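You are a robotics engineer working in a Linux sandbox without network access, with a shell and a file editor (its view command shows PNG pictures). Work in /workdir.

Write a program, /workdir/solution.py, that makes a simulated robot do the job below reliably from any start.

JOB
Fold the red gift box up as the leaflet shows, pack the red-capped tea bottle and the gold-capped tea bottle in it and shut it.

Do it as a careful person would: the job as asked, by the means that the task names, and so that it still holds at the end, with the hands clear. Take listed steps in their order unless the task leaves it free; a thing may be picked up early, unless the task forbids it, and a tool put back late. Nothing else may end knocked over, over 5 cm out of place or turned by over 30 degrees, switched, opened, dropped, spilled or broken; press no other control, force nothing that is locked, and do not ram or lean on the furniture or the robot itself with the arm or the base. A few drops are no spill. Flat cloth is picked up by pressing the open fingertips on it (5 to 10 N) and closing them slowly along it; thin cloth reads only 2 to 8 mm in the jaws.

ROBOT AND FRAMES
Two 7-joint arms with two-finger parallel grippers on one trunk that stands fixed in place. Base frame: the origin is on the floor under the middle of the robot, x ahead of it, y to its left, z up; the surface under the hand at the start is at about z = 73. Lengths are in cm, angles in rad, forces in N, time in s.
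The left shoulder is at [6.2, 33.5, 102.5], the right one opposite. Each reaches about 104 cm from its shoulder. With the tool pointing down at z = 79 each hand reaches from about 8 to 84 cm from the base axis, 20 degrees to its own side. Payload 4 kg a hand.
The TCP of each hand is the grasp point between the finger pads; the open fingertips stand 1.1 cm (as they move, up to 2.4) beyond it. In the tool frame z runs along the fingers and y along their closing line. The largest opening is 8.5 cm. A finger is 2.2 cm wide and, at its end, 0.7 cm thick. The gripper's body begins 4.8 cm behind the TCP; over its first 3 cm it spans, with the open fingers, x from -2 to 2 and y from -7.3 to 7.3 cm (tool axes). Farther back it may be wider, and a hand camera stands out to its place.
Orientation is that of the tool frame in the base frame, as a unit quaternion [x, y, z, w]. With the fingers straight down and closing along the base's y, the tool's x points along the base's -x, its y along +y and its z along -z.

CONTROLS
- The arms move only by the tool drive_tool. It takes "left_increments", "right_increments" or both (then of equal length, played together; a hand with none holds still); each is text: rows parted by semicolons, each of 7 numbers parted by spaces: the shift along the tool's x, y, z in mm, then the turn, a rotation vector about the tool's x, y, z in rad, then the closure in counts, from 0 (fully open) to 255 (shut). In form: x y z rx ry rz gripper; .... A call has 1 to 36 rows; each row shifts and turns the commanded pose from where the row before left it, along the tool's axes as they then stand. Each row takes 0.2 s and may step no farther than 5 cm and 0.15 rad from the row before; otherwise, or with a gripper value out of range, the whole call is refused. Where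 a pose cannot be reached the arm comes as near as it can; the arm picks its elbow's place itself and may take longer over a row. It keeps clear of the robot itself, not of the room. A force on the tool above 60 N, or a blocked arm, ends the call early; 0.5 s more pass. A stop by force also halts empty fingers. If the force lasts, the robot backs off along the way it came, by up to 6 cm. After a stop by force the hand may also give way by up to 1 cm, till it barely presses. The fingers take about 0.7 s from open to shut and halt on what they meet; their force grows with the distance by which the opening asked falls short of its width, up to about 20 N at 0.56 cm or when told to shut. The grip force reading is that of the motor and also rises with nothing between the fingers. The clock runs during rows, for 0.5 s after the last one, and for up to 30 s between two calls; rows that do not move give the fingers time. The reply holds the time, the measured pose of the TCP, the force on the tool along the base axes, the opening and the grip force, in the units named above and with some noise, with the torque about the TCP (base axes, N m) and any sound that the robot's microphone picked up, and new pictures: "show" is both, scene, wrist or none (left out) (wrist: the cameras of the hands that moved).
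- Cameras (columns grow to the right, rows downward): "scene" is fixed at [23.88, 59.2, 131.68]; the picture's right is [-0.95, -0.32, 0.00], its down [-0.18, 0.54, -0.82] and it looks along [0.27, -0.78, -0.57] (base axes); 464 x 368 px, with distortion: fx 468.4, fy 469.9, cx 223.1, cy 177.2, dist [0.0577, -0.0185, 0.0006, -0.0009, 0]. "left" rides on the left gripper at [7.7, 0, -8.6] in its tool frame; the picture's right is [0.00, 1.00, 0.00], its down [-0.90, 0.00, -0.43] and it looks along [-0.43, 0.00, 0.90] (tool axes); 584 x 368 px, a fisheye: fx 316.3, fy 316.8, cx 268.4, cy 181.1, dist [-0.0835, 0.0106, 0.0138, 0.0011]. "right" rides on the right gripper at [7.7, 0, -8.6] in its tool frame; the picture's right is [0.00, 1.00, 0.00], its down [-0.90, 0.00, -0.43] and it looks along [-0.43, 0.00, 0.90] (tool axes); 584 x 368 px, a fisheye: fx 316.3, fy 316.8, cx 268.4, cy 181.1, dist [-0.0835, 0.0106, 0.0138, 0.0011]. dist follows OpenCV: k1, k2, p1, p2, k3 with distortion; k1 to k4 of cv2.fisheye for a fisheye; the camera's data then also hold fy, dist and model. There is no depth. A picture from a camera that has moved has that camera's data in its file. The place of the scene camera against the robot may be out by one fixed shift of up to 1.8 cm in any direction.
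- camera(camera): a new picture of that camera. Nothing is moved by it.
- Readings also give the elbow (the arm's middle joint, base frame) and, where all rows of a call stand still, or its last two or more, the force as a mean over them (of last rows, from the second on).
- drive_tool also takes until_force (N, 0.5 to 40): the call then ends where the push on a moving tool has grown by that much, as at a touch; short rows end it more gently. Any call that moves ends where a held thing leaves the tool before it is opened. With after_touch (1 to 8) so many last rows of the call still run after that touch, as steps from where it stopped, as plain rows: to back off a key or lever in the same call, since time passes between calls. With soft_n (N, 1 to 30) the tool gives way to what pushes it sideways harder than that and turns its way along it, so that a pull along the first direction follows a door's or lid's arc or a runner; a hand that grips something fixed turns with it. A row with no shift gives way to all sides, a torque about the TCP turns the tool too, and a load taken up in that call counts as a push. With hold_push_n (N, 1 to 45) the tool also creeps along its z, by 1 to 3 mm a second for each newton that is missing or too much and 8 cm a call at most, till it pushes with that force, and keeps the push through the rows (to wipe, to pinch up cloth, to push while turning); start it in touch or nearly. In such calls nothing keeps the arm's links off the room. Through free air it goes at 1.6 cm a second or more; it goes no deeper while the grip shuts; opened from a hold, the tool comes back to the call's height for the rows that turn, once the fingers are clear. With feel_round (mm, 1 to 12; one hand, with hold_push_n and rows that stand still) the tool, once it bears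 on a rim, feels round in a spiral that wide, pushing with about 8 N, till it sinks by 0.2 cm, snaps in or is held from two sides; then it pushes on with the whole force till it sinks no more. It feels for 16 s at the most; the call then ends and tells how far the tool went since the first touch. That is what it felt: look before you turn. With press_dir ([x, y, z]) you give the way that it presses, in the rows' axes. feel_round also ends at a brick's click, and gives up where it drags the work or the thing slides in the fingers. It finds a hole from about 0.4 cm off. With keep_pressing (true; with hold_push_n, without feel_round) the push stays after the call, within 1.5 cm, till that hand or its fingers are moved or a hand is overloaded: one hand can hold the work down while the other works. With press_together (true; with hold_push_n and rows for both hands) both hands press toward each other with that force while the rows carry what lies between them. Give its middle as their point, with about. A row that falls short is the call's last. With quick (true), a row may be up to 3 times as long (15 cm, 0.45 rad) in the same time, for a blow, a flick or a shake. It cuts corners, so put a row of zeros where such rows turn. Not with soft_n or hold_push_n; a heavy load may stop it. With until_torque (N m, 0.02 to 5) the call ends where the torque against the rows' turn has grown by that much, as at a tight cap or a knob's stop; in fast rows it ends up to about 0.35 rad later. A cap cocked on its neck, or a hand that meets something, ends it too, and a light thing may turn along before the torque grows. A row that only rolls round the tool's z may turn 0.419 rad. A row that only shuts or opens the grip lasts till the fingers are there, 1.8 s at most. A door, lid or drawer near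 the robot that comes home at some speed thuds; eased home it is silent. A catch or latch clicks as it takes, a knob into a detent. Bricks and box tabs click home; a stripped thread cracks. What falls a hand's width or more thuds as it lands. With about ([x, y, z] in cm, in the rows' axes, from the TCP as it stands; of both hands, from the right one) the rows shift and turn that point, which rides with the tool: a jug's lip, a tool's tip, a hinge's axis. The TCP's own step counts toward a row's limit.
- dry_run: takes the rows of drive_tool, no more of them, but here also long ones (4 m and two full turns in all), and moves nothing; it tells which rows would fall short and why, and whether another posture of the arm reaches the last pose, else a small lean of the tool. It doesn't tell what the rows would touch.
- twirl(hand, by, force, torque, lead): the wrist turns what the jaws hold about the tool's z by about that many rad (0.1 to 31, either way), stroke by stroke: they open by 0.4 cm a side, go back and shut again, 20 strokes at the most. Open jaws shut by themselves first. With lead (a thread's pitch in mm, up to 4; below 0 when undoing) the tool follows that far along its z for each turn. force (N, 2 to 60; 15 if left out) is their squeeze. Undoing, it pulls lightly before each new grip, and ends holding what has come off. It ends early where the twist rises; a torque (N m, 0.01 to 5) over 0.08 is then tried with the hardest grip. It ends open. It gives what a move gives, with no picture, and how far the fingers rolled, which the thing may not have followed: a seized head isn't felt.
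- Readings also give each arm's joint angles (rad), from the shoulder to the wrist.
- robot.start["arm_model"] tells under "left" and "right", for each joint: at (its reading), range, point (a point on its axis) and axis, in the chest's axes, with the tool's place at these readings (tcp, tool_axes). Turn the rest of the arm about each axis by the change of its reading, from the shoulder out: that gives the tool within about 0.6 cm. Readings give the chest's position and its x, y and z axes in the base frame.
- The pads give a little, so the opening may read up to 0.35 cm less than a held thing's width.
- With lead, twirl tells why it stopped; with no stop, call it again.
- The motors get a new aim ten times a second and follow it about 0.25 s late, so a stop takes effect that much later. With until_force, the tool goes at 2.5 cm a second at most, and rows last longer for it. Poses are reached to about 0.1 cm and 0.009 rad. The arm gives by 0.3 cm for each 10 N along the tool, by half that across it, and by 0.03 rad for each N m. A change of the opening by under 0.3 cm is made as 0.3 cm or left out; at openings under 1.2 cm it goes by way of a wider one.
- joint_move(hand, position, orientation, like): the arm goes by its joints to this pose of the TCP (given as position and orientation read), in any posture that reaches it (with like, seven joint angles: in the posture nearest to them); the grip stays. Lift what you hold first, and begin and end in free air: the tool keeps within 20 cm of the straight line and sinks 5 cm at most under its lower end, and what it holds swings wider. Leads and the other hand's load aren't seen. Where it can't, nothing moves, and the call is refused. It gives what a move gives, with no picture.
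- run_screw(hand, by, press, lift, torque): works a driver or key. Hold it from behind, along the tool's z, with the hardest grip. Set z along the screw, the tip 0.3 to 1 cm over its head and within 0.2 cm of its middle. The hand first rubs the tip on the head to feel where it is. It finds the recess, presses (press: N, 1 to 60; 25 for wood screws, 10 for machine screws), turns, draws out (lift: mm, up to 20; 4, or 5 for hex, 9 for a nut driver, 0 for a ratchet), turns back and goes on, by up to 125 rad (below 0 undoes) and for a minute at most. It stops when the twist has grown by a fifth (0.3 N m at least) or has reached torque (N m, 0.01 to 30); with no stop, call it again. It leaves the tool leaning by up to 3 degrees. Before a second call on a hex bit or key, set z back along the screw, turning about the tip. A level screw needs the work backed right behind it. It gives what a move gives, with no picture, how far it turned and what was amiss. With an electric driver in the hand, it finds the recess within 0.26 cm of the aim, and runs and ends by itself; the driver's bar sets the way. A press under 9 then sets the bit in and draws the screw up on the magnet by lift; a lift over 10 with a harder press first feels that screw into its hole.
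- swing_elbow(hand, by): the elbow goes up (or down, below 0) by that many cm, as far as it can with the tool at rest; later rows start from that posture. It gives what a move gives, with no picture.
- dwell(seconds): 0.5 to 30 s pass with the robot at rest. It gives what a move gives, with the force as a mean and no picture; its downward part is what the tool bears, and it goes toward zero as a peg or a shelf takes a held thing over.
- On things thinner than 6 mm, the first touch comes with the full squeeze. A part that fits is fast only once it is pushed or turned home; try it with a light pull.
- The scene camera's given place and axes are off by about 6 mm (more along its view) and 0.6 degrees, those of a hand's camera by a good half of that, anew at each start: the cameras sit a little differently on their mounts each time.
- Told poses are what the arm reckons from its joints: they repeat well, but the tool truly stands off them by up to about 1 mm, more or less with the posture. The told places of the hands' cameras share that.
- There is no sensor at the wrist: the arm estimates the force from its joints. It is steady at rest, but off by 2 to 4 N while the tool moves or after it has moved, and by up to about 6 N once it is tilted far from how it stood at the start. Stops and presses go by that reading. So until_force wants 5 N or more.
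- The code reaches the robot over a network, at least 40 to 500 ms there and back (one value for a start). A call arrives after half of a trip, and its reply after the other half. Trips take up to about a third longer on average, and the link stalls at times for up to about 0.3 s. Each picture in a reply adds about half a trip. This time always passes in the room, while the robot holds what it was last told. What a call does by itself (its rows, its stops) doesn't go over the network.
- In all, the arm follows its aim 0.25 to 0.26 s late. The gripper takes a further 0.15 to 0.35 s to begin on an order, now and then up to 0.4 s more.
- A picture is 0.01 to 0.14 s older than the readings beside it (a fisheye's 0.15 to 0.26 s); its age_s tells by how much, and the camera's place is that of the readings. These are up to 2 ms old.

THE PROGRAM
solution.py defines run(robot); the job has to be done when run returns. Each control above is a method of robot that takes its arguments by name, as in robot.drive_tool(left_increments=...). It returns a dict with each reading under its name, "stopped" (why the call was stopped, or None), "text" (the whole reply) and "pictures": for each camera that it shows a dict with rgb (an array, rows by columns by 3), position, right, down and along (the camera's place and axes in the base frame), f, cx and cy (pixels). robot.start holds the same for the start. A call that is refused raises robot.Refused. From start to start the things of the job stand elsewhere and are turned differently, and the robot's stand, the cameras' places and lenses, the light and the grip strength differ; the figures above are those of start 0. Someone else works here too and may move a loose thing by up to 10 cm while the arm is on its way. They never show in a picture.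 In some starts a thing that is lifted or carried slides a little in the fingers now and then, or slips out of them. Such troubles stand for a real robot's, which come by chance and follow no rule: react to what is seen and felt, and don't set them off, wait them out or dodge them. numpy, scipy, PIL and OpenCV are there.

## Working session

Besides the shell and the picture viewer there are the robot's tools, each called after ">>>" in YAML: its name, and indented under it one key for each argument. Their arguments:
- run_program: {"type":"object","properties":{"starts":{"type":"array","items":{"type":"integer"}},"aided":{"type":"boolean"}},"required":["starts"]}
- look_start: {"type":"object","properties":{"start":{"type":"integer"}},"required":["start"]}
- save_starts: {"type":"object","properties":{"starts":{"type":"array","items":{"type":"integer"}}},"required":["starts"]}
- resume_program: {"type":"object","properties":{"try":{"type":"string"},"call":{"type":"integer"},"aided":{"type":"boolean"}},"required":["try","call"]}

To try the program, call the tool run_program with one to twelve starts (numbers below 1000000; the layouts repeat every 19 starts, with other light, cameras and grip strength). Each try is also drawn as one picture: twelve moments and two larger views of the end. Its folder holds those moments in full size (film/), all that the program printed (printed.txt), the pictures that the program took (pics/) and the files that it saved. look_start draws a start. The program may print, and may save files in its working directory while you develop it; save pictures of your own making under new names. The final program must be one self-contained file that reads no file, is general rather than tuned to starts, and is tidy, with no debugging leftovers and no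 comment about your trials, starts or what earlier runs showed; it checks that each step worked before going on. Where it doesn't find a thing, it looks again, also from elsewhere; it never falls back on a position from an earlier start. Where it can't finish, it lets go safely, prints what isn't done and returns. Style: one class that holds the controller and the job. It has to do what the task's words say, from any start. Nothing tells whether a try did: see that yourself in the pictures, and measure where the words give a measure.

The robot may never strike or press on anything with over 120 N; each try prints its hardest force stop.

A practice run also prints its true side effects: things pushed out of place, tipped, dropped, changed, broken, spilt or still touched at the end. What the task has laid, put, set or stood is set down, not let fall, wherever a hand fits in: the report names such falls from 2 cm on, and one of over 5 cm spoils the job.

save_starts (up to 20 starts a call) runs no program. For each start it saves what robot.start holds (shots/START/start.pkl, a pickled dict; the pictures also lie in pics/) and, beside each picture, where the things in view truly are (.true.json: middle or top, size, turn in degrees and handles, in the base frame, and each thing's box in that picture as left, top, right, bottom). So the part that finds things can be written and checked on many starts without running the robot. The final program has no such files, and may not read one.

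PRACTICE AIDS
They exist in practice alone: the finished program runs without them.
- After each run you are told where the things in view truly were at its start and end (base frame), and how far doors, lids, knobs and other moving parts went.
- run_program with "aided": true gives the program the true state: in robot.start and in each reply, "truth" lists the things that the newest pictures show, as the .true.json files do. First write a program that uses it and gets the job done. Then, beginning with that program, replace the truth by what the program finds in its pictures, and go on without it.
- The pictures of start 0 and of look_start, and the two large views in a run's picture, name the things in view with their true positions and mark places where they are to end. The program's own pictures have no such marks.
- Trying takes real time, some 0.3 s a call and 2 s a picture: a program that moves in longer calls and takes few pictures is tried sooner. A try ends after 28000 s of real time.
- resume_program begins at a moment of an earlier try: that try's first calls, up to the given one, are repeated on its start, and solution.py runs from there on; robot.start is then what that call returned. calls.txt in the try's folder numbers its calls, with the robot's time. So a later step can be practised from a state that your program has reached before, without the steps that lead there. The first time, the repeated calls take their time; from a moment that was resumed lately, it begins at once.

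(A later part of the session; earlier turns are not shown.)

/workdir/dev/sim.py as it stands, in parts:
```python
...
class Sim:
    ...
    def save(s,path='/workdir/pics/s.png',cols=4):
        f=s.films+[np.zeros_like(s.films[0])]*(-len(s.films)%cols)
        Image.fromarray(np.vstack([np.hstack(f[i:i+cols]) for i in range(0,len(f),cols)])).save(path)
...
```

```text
truly, at the start (base frame, cm): red gift box middle [49.0, 5.0, 73.1], turned 148.0 degrees; red-capped tea bottle middle [53.8, 32.3, 80.3], turned -15.0 degrees; red gift box inside top [48.8, 4.6, 73.3], turned 148.0 degrees; gold-capped tea bottle middle [36.7, -30.5, 80.3], turned -108.0 degrees; red bottle cap middle [53.8, 32.3, 87.2], turned -15.0 degrees; gold bottle cap middle [36.7, -30.5, 87.2], turned -108.0 degrees; red gift box lid middle [38.3, -11.9, 73.1], turned to 0.0 degrees (shut 90.0, open 0.0); red gift box left lid wing middle [47.6, -17.9, 73.1], turned to 0.0 degrees (shut 90.0, open 0.0); red gift box back wall middle [43.6, -3.5, 73.1], turned to -0.0 degrees (shut 90.0, open 0.0); red gift box left back ear middle [54.1, -10.0, 73.1], turned to 0.0 degrees (shut 90.0, open 0.0); red gift box right front ear middle [44.0, 20.0, 73.1], turned to -0.0 degrees (shut 90.0, open 0.0); red gift box tuck flap middle [33.2, -19.9, 73.1], turned to -0.0 degrees (shut 90.0, open 0.0); red gift box right lid wing middle [29.0, -6.1, 73.1], turned to 0.0 degrees (shut 90.0, open 0.0); red gift box front wall middle [54.4, 13.4, 73.1], turned to 0.0 degrees (shut 90.0, open 0.0); red gift box left outer wall middle [60.0, -2.0, 73.1], turned to 0.0 degrees (shut 90.0, open 0.0); red gift box right back ear middle [33.3, 3.2, 73.1], turned to 0.0 degrees (shut 90.0, open 0.0)
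truly, at the end (base frame, cm): red gift box middle [50.8, 0.2, 73.1], turned -90.0 degrees; red gift box left wall top middle [50.7, 9.5, 79.9], turned to 86.5 degrees (shut 90.0, open 0.0); red gift box right wall top middle [50.8, -9.1, 79.8], turned to 90.8 degrees (shut 90.0, open 0.0); red gift box left lid wing middle [50.7, 8.7, 77.1], turned to 89.1 degrees (shut 90.0, open 0.0); red gift box left outer wall middle [50.7, 9.8, 76.5], turned to 89.6 degrees (shut 90.0, open 0.0); red gift box left inner wall middle [50.7, 9.1, 76.6], turned to 92.9 degrees (shut 90.0, open 0.0); red gift box right lid wing middle [50.8, -8.3, 77.1], turned to 89.1 degrees (shut 90.0, open 0.0); red gift box right outer wall middle [50.8, -9.5, 76.5], turned to 89.6 degrees (shut 90.0, open 0.0); red gift box right inner wall middle [50.8, -8.7, 76.5], turned to 88.6 degrees (shut 90.0, open 0.0); red gift box lid middle [50.8, 0.2, 79.6], turned to 90.9 degrees (shut 90.0, open 0.0); red gift box front wall middle [44.0, 0.2, 76.5], turned to 89.3 degrees (shut 90.0, open 0.0); red gift box back wall middle [57.4, 0.2, 76.5], turned to 91.1 degrees (shut 90.0, open 0.0); gift box leaflet middle [84.1, 0.0, 86.3], turned -90.0 degrees
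truly, parts that move: red gift box lid turns from 90 (shut) to 0 (open) degrees: 0 at the start, -108.1 to 90.9 on the way, 90.9 at the end; red gift box left lid wing turns from 90 (shut) to 0 (open) degrees: 0 at the start, 0 to 145.3 on the way, 89.1 at the end; red gift box back wall turns from 90 (shut) to 0 (open) degrees: -0 at the start, -0 to 134.3 on the way, 91.1 at the end; red gift box left back ear turns from 90 (shut) to 0 (open) degrees: 0 at the start, -0.2 to 150 on the way, 89.6 at the end; red gift box right front ear turns from 90 (shut) to 0 (open) degrees: -0 at the start, -4.3 to 149 on the way, 89.6 at the end; red gift box tuck flap turns from 90 (shut) to 0 (open) degrees: -0 at the start, -0 to 142.8 on the way, 88.7 at the end; red gift box right lid wing turns from 90 (shut) to 0 (open) degrees: 0 at the start, -3.1 to 147.7 on the way, 89.1 at the end; red gift box front wall turns from 90 (shut) to 0 (open) degrees: 0 at the start, 0 to 136.9 on the way, 89.3 at the end
The box is folded up, packed with both bottles and shut.

start 1079: the program ran to its end; ended at 1116 s after 474 calls; force stops 0; side effects: none; picture: runs/127_start1079/film.png
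truly, at the start (base frame, cm): red gift box middle [49.3, -1.0, 73.1], turned -120.0 degrees; red-capped tea bottle middle [52.1, 32.2, 80.3], turned 71.0 degrees; red gift box inside top [49.7, -1.2, 73.3], turned -120.0 degrees; gold-capped tea bottle middle [56.5, -32.2, 80.3], turned 78.0 degrees; red bottle cap middle [52.1, 32.2, 87.2], turned 71.0 degrees; gold bottle cap middle [56.5, -32.2, 87.2], turned 78.0 degrees; red gift box right back ear middle [51.7, -16.7, 73.1], turned to 0.0 degrees (shut 90.0, open 0.0); red gift box left front ear middle [47.0, 14.6, 73.1], turned to -0.0 degrees (shut 90.0, open 0.0); red gift box right lid wing middle [61.1, -20.7, 73.1], turned to 0.0 degrees (shut 90.0, open 0.0); red gift box right outer wall middle [42.8, -12.2, 73.1], turned to 0.0 degrees (shut 90.0, open 0.0); red gift box right wall top middle [40.9, -15.4, 73.1], turned to 0.0 degrees (shut 90.0, open 0.0); red gift box right inner wall middle [39.1, -18.6, 73.1], turned to 0.0 degrees (shut 90.0, open 0.0); red gift box left inner wall middle [59.6, 16.5, 73.1], turned to 0.0 degrees (shut 90.0, open 0.0); red gift box left wall top middle [57.8, 13.4, 73.1], turned to 0.0 degrees (shut 90.0, open 0.0); red gift box back wall middle [58.0, -6.1, 73.1], turned to -0.0 degrees (shut 90.0, open 0.0); red gift box left outer wall middle [55.9, 10.2, 73.1], turned to 0.0 degrees (shut 90.0, open 0.0)
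truly, at the end (base frame, cm): red gift box left wall top middle [50.8, 9.0, 79.9], turned to 88.1 degrees (shut 90.0, open 0.0); red gift box right wall top middle [50.7, -9.6, 79.9], turned to 88.5 degrees (shut 90.0, open 0.0); red gift box left lid wing middle [50.8, 8.2, 77.1], turned to 89.1 degrees (shut 90.0, open 0.0); red gift box left outer wall middle [50.8, 9.3, 76.5], turned to 89.6 degrees (shut 90.0, open 0.0); red gift box left inner wall middle [50.8, 8.6, 76.6], turned to 91.3 degrees (shut 90.0, open 0.0); red gift box right lid wing middle [50.7, -8.9, 77.1], turned to 89.1 degrees (shut 90.0, open 0.0); red gift box right outer wall middle [50.7, -10.0, 76.5], turned to 89.6 degrees (shut 90.0, open 0.0); red gift box right inner wall middle [50.7, -9.3, 76.6], turned to 90.9 degrees (shut 90.0, open 0.0); red gift box lid middle [50.8, -0.3, 79.6], turned to 91.0 degrees (shut 90.0, open 0.0); red gift box front wall middle [44.0, -0.3, 76.5], turned to 89.3 degrees (shut 90.0, open 0.0); red gift box tuck flap middle [44.3, -0.3, 76.4], turned to 88.7 degrees (shut 90.0, open 0.0); red gift box back wall middle [57.4, -0.4, 76.5], turned to 91.1 degrees (shut 90.0, open 0.0)
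truly, parts that move: red gift box right back ear turns from 90 (shut) to 0 (open) degrees: 0 at the start, -0.1 to 146.6 on the way, 89.6 at the end; red gift box left front ear turns from 90 (shut) to 0 (open) degrees: -0 at the start, -0.1 to 150.3 on the way, 89.6 at the end; red gift box right lid wing turns from 90 (shut) to 0 (open) degrees: 0 at the start, -3 to 147.9 on the way, 89.1 at the end; red gift box right outer wall turns from 90 (shut) to 0 (open) degrees: 0 at the start, -0.1 to 90.5 on the way, 89.6 at the end; red gift box right wall top turns from 90 (shut) to 0 (open) degrees: 0 at the start, 0 to 90 on the way, 88.5 at the end; red gift box right inner wall turns from 90 (shut) to 0 (open) degrees: 0 at the start, 0 to 154.6 on the way, 90.9 at the end; red gift box left inner wall turns from 90 (shut) to 0 (open) degrees: 0 at the start, 0 to 154.7 on the way, 91.3 at the end; red gift box left wall top turns from 90 (shut) to 0 (open) degrees: 0 at the start, 0 to 89.1 on the way, 88.1 at the end
The box is folded up, packed with both bottles and shut.

start 1080: the program ran to its end; ended at 1174 s after 459 calls; force stops 0; side effects: none; picture: runs/127_start1080/film.png
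truly, at the start (base frame, cm): red gift box middle [40.5, -5.6, 73.1], turned -78.0 degrees; red-capped tea bottle middle [35.8, 27.6, 80.3], turned 14.0 degrees; red gift box inside top [40.9, -5.5, 73.3], turned -78.0 degrees; gold-capped tea bottle middle [52.8, -43.7, 80.3], turned 90.0 degrees; gold bottle cap middle [52.8, -43.7, 87.2], turned 90.0 degrees; red bottle cap middle [35.8, 27.6, 87.2], turned 14.0 degrees; red gift box left lid wing middle [57.9, 9.3, 73.1], turned to 0.0 degrees (shut 90.0, open 0.0); red gift box left back ear middle [47.7, 8.5, 73.1], turned to 0.0 degrees (shut 90.0, open 0.0); red gift box left wall top middle [37.1, 10.7, 73.1], turned to 0.0 degrees (shut 90.0, open 0.0); red gift box left outer wall middle [37.9, 7.1, 73.1], turned to 0.0 degrees (shut 90.0, open 0.0); red gift box left inner wall middle [36.4, 14.3, 73.1], turned to 0.0 degrees (shut 90.0, open 0.0); red gift box lid middle [60.1, -1.6, 73.1], turned to -0.0 degrees (shut 90.0, open 0.0); red gift box back wall middle [50.4, -3.6, 73.1], turned to -0.0 degrees (shut 90.0, open 0.0); red gift box tuck flap middle [69.4, 0.4, 73.1], turned to -0.0 degrees (shut 90.0, open 0.0); red gift box right inner wall middle [44.7, -25.5, 73.1], turned to 0.0 degrees (shut 90.0, open 0.0); red gift box right wall top middle [43.9, -22.0, 73.1], turned to 0.0 degrees (shut 90.0, open 0.0)
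truly, at the end (base frame, cm): red gift box left wall top middle [51.5, 9.7, 79.9], turned to 87.2 degrees (shut 90.0, open 0.0); red gift box right wall top middle [50.9, -8.9, 79.9], turned to 88.5 degrees (shut 90.0, open 0.0); red gift box left lid wing middle [51.5, 8.9, 77.1], turned to 89.1 degrees (shut 90.0, open 0.0); red gift box left outer wall middle [51.5, 10.0, 76.5], turned to 89.6 degrees (shut 90.0, open 0.0); red gift box left inner wall middle [51.5, 9.3, 76.6], turned to 92.1 degrees (shut 90.0, open 0.0); red gift box right lid wing middle [50.9, -8.2, 77.1], turned to 89.1 degrees (shut 90.0, open 0.0); red gift box right outer wall middle [50.9, -9.3, 76.5], turned to 89.6 degrees (shut 90.0, open 0.0); red gift box right inner wall middle [50.9, -8.6, 76.6], turned to 90.8 degrees (shut 90.0, open 0.0); red gift box lid middle [51.2, 0.4, 79.6], turned to 90.9 degrees (shut 90.0, open 0.0); red gift box front wall middle [44.5, 0.6, 76.5], turned to 89.2 degrees (shut 90.0, open 0.0); red gift box back wall middle [57.8, 0.2, 76.5], turned to 91.1 degrees (shut 90.0, open 0.0); gift box leaflet middle [84.3, -6.4, 86.3], turned -89.0 degrees
truly, parts that move: red gift box left lid wing turns from 90 (shut) to 0 (open) degrees: 0 at the start, 0 to 144.3 on the way, 89.1 at the end; red gift box left back ear turns from 90 (shut) to 0 (open) degrees: 0 at the start, 0 to 150.5 on the way, 89.6 at the end; red gift box left wall top turns from 90 (shut) to 0 (open) degrees: 0 at the start, 0 to 88.6 on the way, 87.2 at the end; red gift box left outer wall turns from 90 (shut) to 0 (open) degrees: 0 at the start, 0 to 90.5 on the way, 89.6 at the end; red gift box left inner wall turns from 90 (shut) to 0 (open) degrees: 0 at the start,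 0 to 154.7 on the way, 92.1 at the end; red gift box lid turns from 90 (shut) to 0 (open) degrees: -0 at the start, -108.3 to 90.9 on the way, 90.9 at the end; red gift box back wall turns from 90 (shut) to 0 (open) degrees: -0 at the start, -0 to 134 on the way, 91.1 at the end; red gift box tuck flap turns from 90 (shut) to 0 (open) degrees: -0 at the start, -0 to 142.7 on the way, 88.7 at the end
The box is folded up, packed with both bottles and shut.
```

```bash
cd /workdir; cmp solution.py dev/final_v4.py && echo same; wc -l solution.py; ls -d runs/125_* runs/127_*; ls runs/127_* | head -30
```

```text
same
1361 solution.py
runs/125_start1066
runs/125_start1067
runs/125_start6067
runs/127_start1069
runs/127_start1070
runs/127_start1071
runs/127_start1072
runs/127_start1073
runs/127_start1074
runs/127_start1075
runs/127_start1076
runs/127_start1077
runs/127_start1078
runs/127_start1079
runs/127_start1080
runs/127_start1069:
calls.txt
film
film.png
pics
printed.txt
solution.py

runs/127_start1070:
calls.txt
film
film.png
pics
printed.txt
solution.py

runs/127_start1071:
calls.txt
film
film.png
pics
printed.txt
solution.py

runs/127_start1072:
calls.txt
film
film.png
pics
printed.txt
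```

```bash
cd /workdir; cat > /tmp/mont.py <<'E'
import glob
from PIL import Image, ImageDraw
ds=sorted(glob.glob('runs/125_*/'))+sorted(glob.glob('runs/127_*/'))
W,H=210,200
im=Image.new('RGB',(W*6,H*5))
for i,d in enumerate(ds):
    fs=sorted(glob.glob(d+'pics/*_left.png'))
    for j,f in enumerate((fs[-5],fs[-1])):
        c=Image.open(f).convert('RGB').crop((170,40,380,240))
        ImageDraw.Draw(c).text((3,3),d.split('start')[1][:-1],fill=(0,255,0))
        im.paste(c,(W*((i%3)*2+j),H*(i//3)))
im.save('/tmp/mont.png')
E
python3 /tmp/mont.py; for d in runs/125_* runs/127_*; do cmp $d/solution.py solution.py; echo $d; tail -n 3 $d/printed.txt; done
```

```text
runs/125_start1066
The box is folded up, packed with both bottles and shut.
runs/125_start1067
The box is folded up, packed with both bottles and shut.
runs/125_start6067
The box is folded up, packed with both bottles and shut.
runs/127_start1069
The box is folded up, packed with both bottles and shut.
runs/127_start1070
The box is folded up, packed with both bottles and shut.
runs/127_start1071
The box is folded up, packed with both bottles and shut.
runs/127_start1072
The box is folded up, packed with both bottles and shut.
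runs/127_start1073
The box is folded up, packed with both bottles and shut.
runs/127_start1074
The box is folded up, packed with both bottles and shut.
runs/127_start1075
The box is folded up, packed with both bottles and shut.
runs/127_start1076
The box is folded up, packed with both bottles and shut.
runs/127_start1077
The box is folded up, packed with both bottles and shut.
runs/127_start1078
The box is folded up, packed with both bottles and shut.
runs/127_start1079
The box is folded up, packed with both bottles and shut.
runs/127_start1080
The box is folded up, packed with both bottles and shut.
```

View /tmp/mont.png

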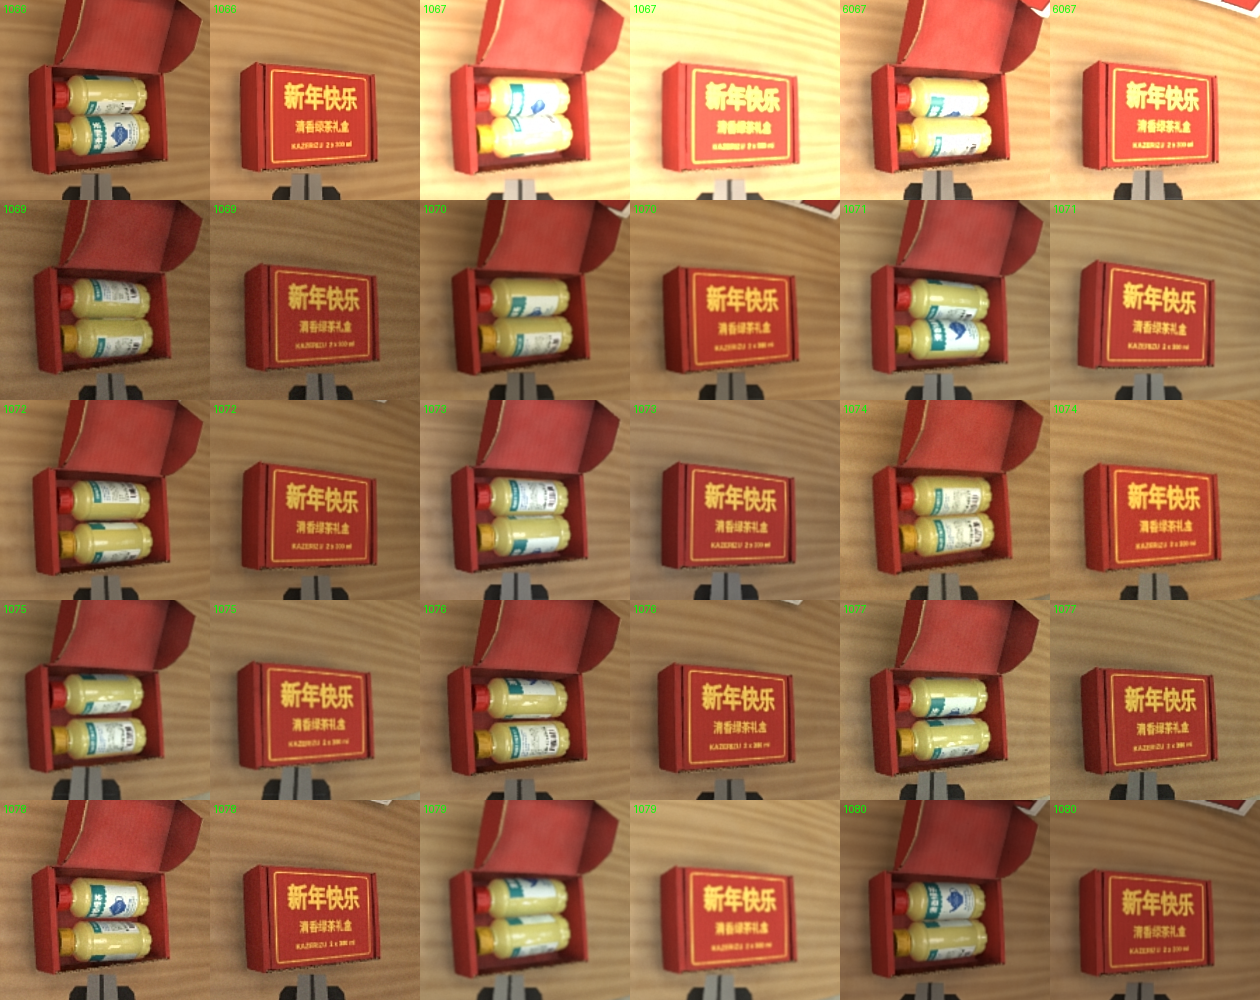

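```bash
cd /workdir; python3 -m py_compile solution.py && echo compiles; grep -n -i -E "truth|open\(|imwrite|imread|pickle|\.save|debug|TODO|start [0-9]|trial|aided" solution.py; grep -n -E "^(class|def|import|from) " solution.py; grep -n "print(" solution.py
```

```text
compiles
200:                best, state = max((best, state), *[(score(trial), trial) for trial in (state + move, state - move)],
7:import re
8:from operator import itemgetter
9:from types import SimpleNamespace
11:import cv2
12:import numpy as np
13:from scipy.ndimage import distance_transform_edt, map_coordinates
14:from scipy.optimize import least_squares
15:from scipy.spatial.transform import Rotation
37:def unit(vector):
41:def rot(axis, angle):
45:def wrap(angle):
49:def lean(angle, u, v):
54:def tilt(u, v):
59:def aim(heading, fingers=-Z):
71:def between(hand, start, end, share):
82:def closure(opening):
86:def overhang(opening):
91:def depth(turn, direction, opening=0):
98:def raised(key, height):
102:def lifted(key, height):
107:def gripping(key, opening=0):
111:def viewpoint(eye, target, heading=-90):
117:def side_viewpoints(x):
123:def trace(corners):
130:def make_panels():
160:def swing(pivot, axis, angle, point, normal=-Z):
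166:def folded(panel, angles, point, normal=-Z):
174:def outlines(angles):
184:def silhouette(pixels, shape):
192:def climb(score, state, steps, levels):
205:def sample(image, pixels):
210:def ramp(values, zero, one):
214:def grid(*axes):
219:def rings(*sections):
226:def bottle_points(poses, part):
239:class GiftBoxPacker:
1360:def run(robot):
370:            print(f'The hands could not withdraw fully: {trouble}.')
1254:                print(f'While trying to {what}: {trouble}.')
1354:                print(f'Stopped: {trouble}. Not done: {", ".join(stages)}.')
1357:        print('The box is folded up, packed with both bottles and shut.')
```

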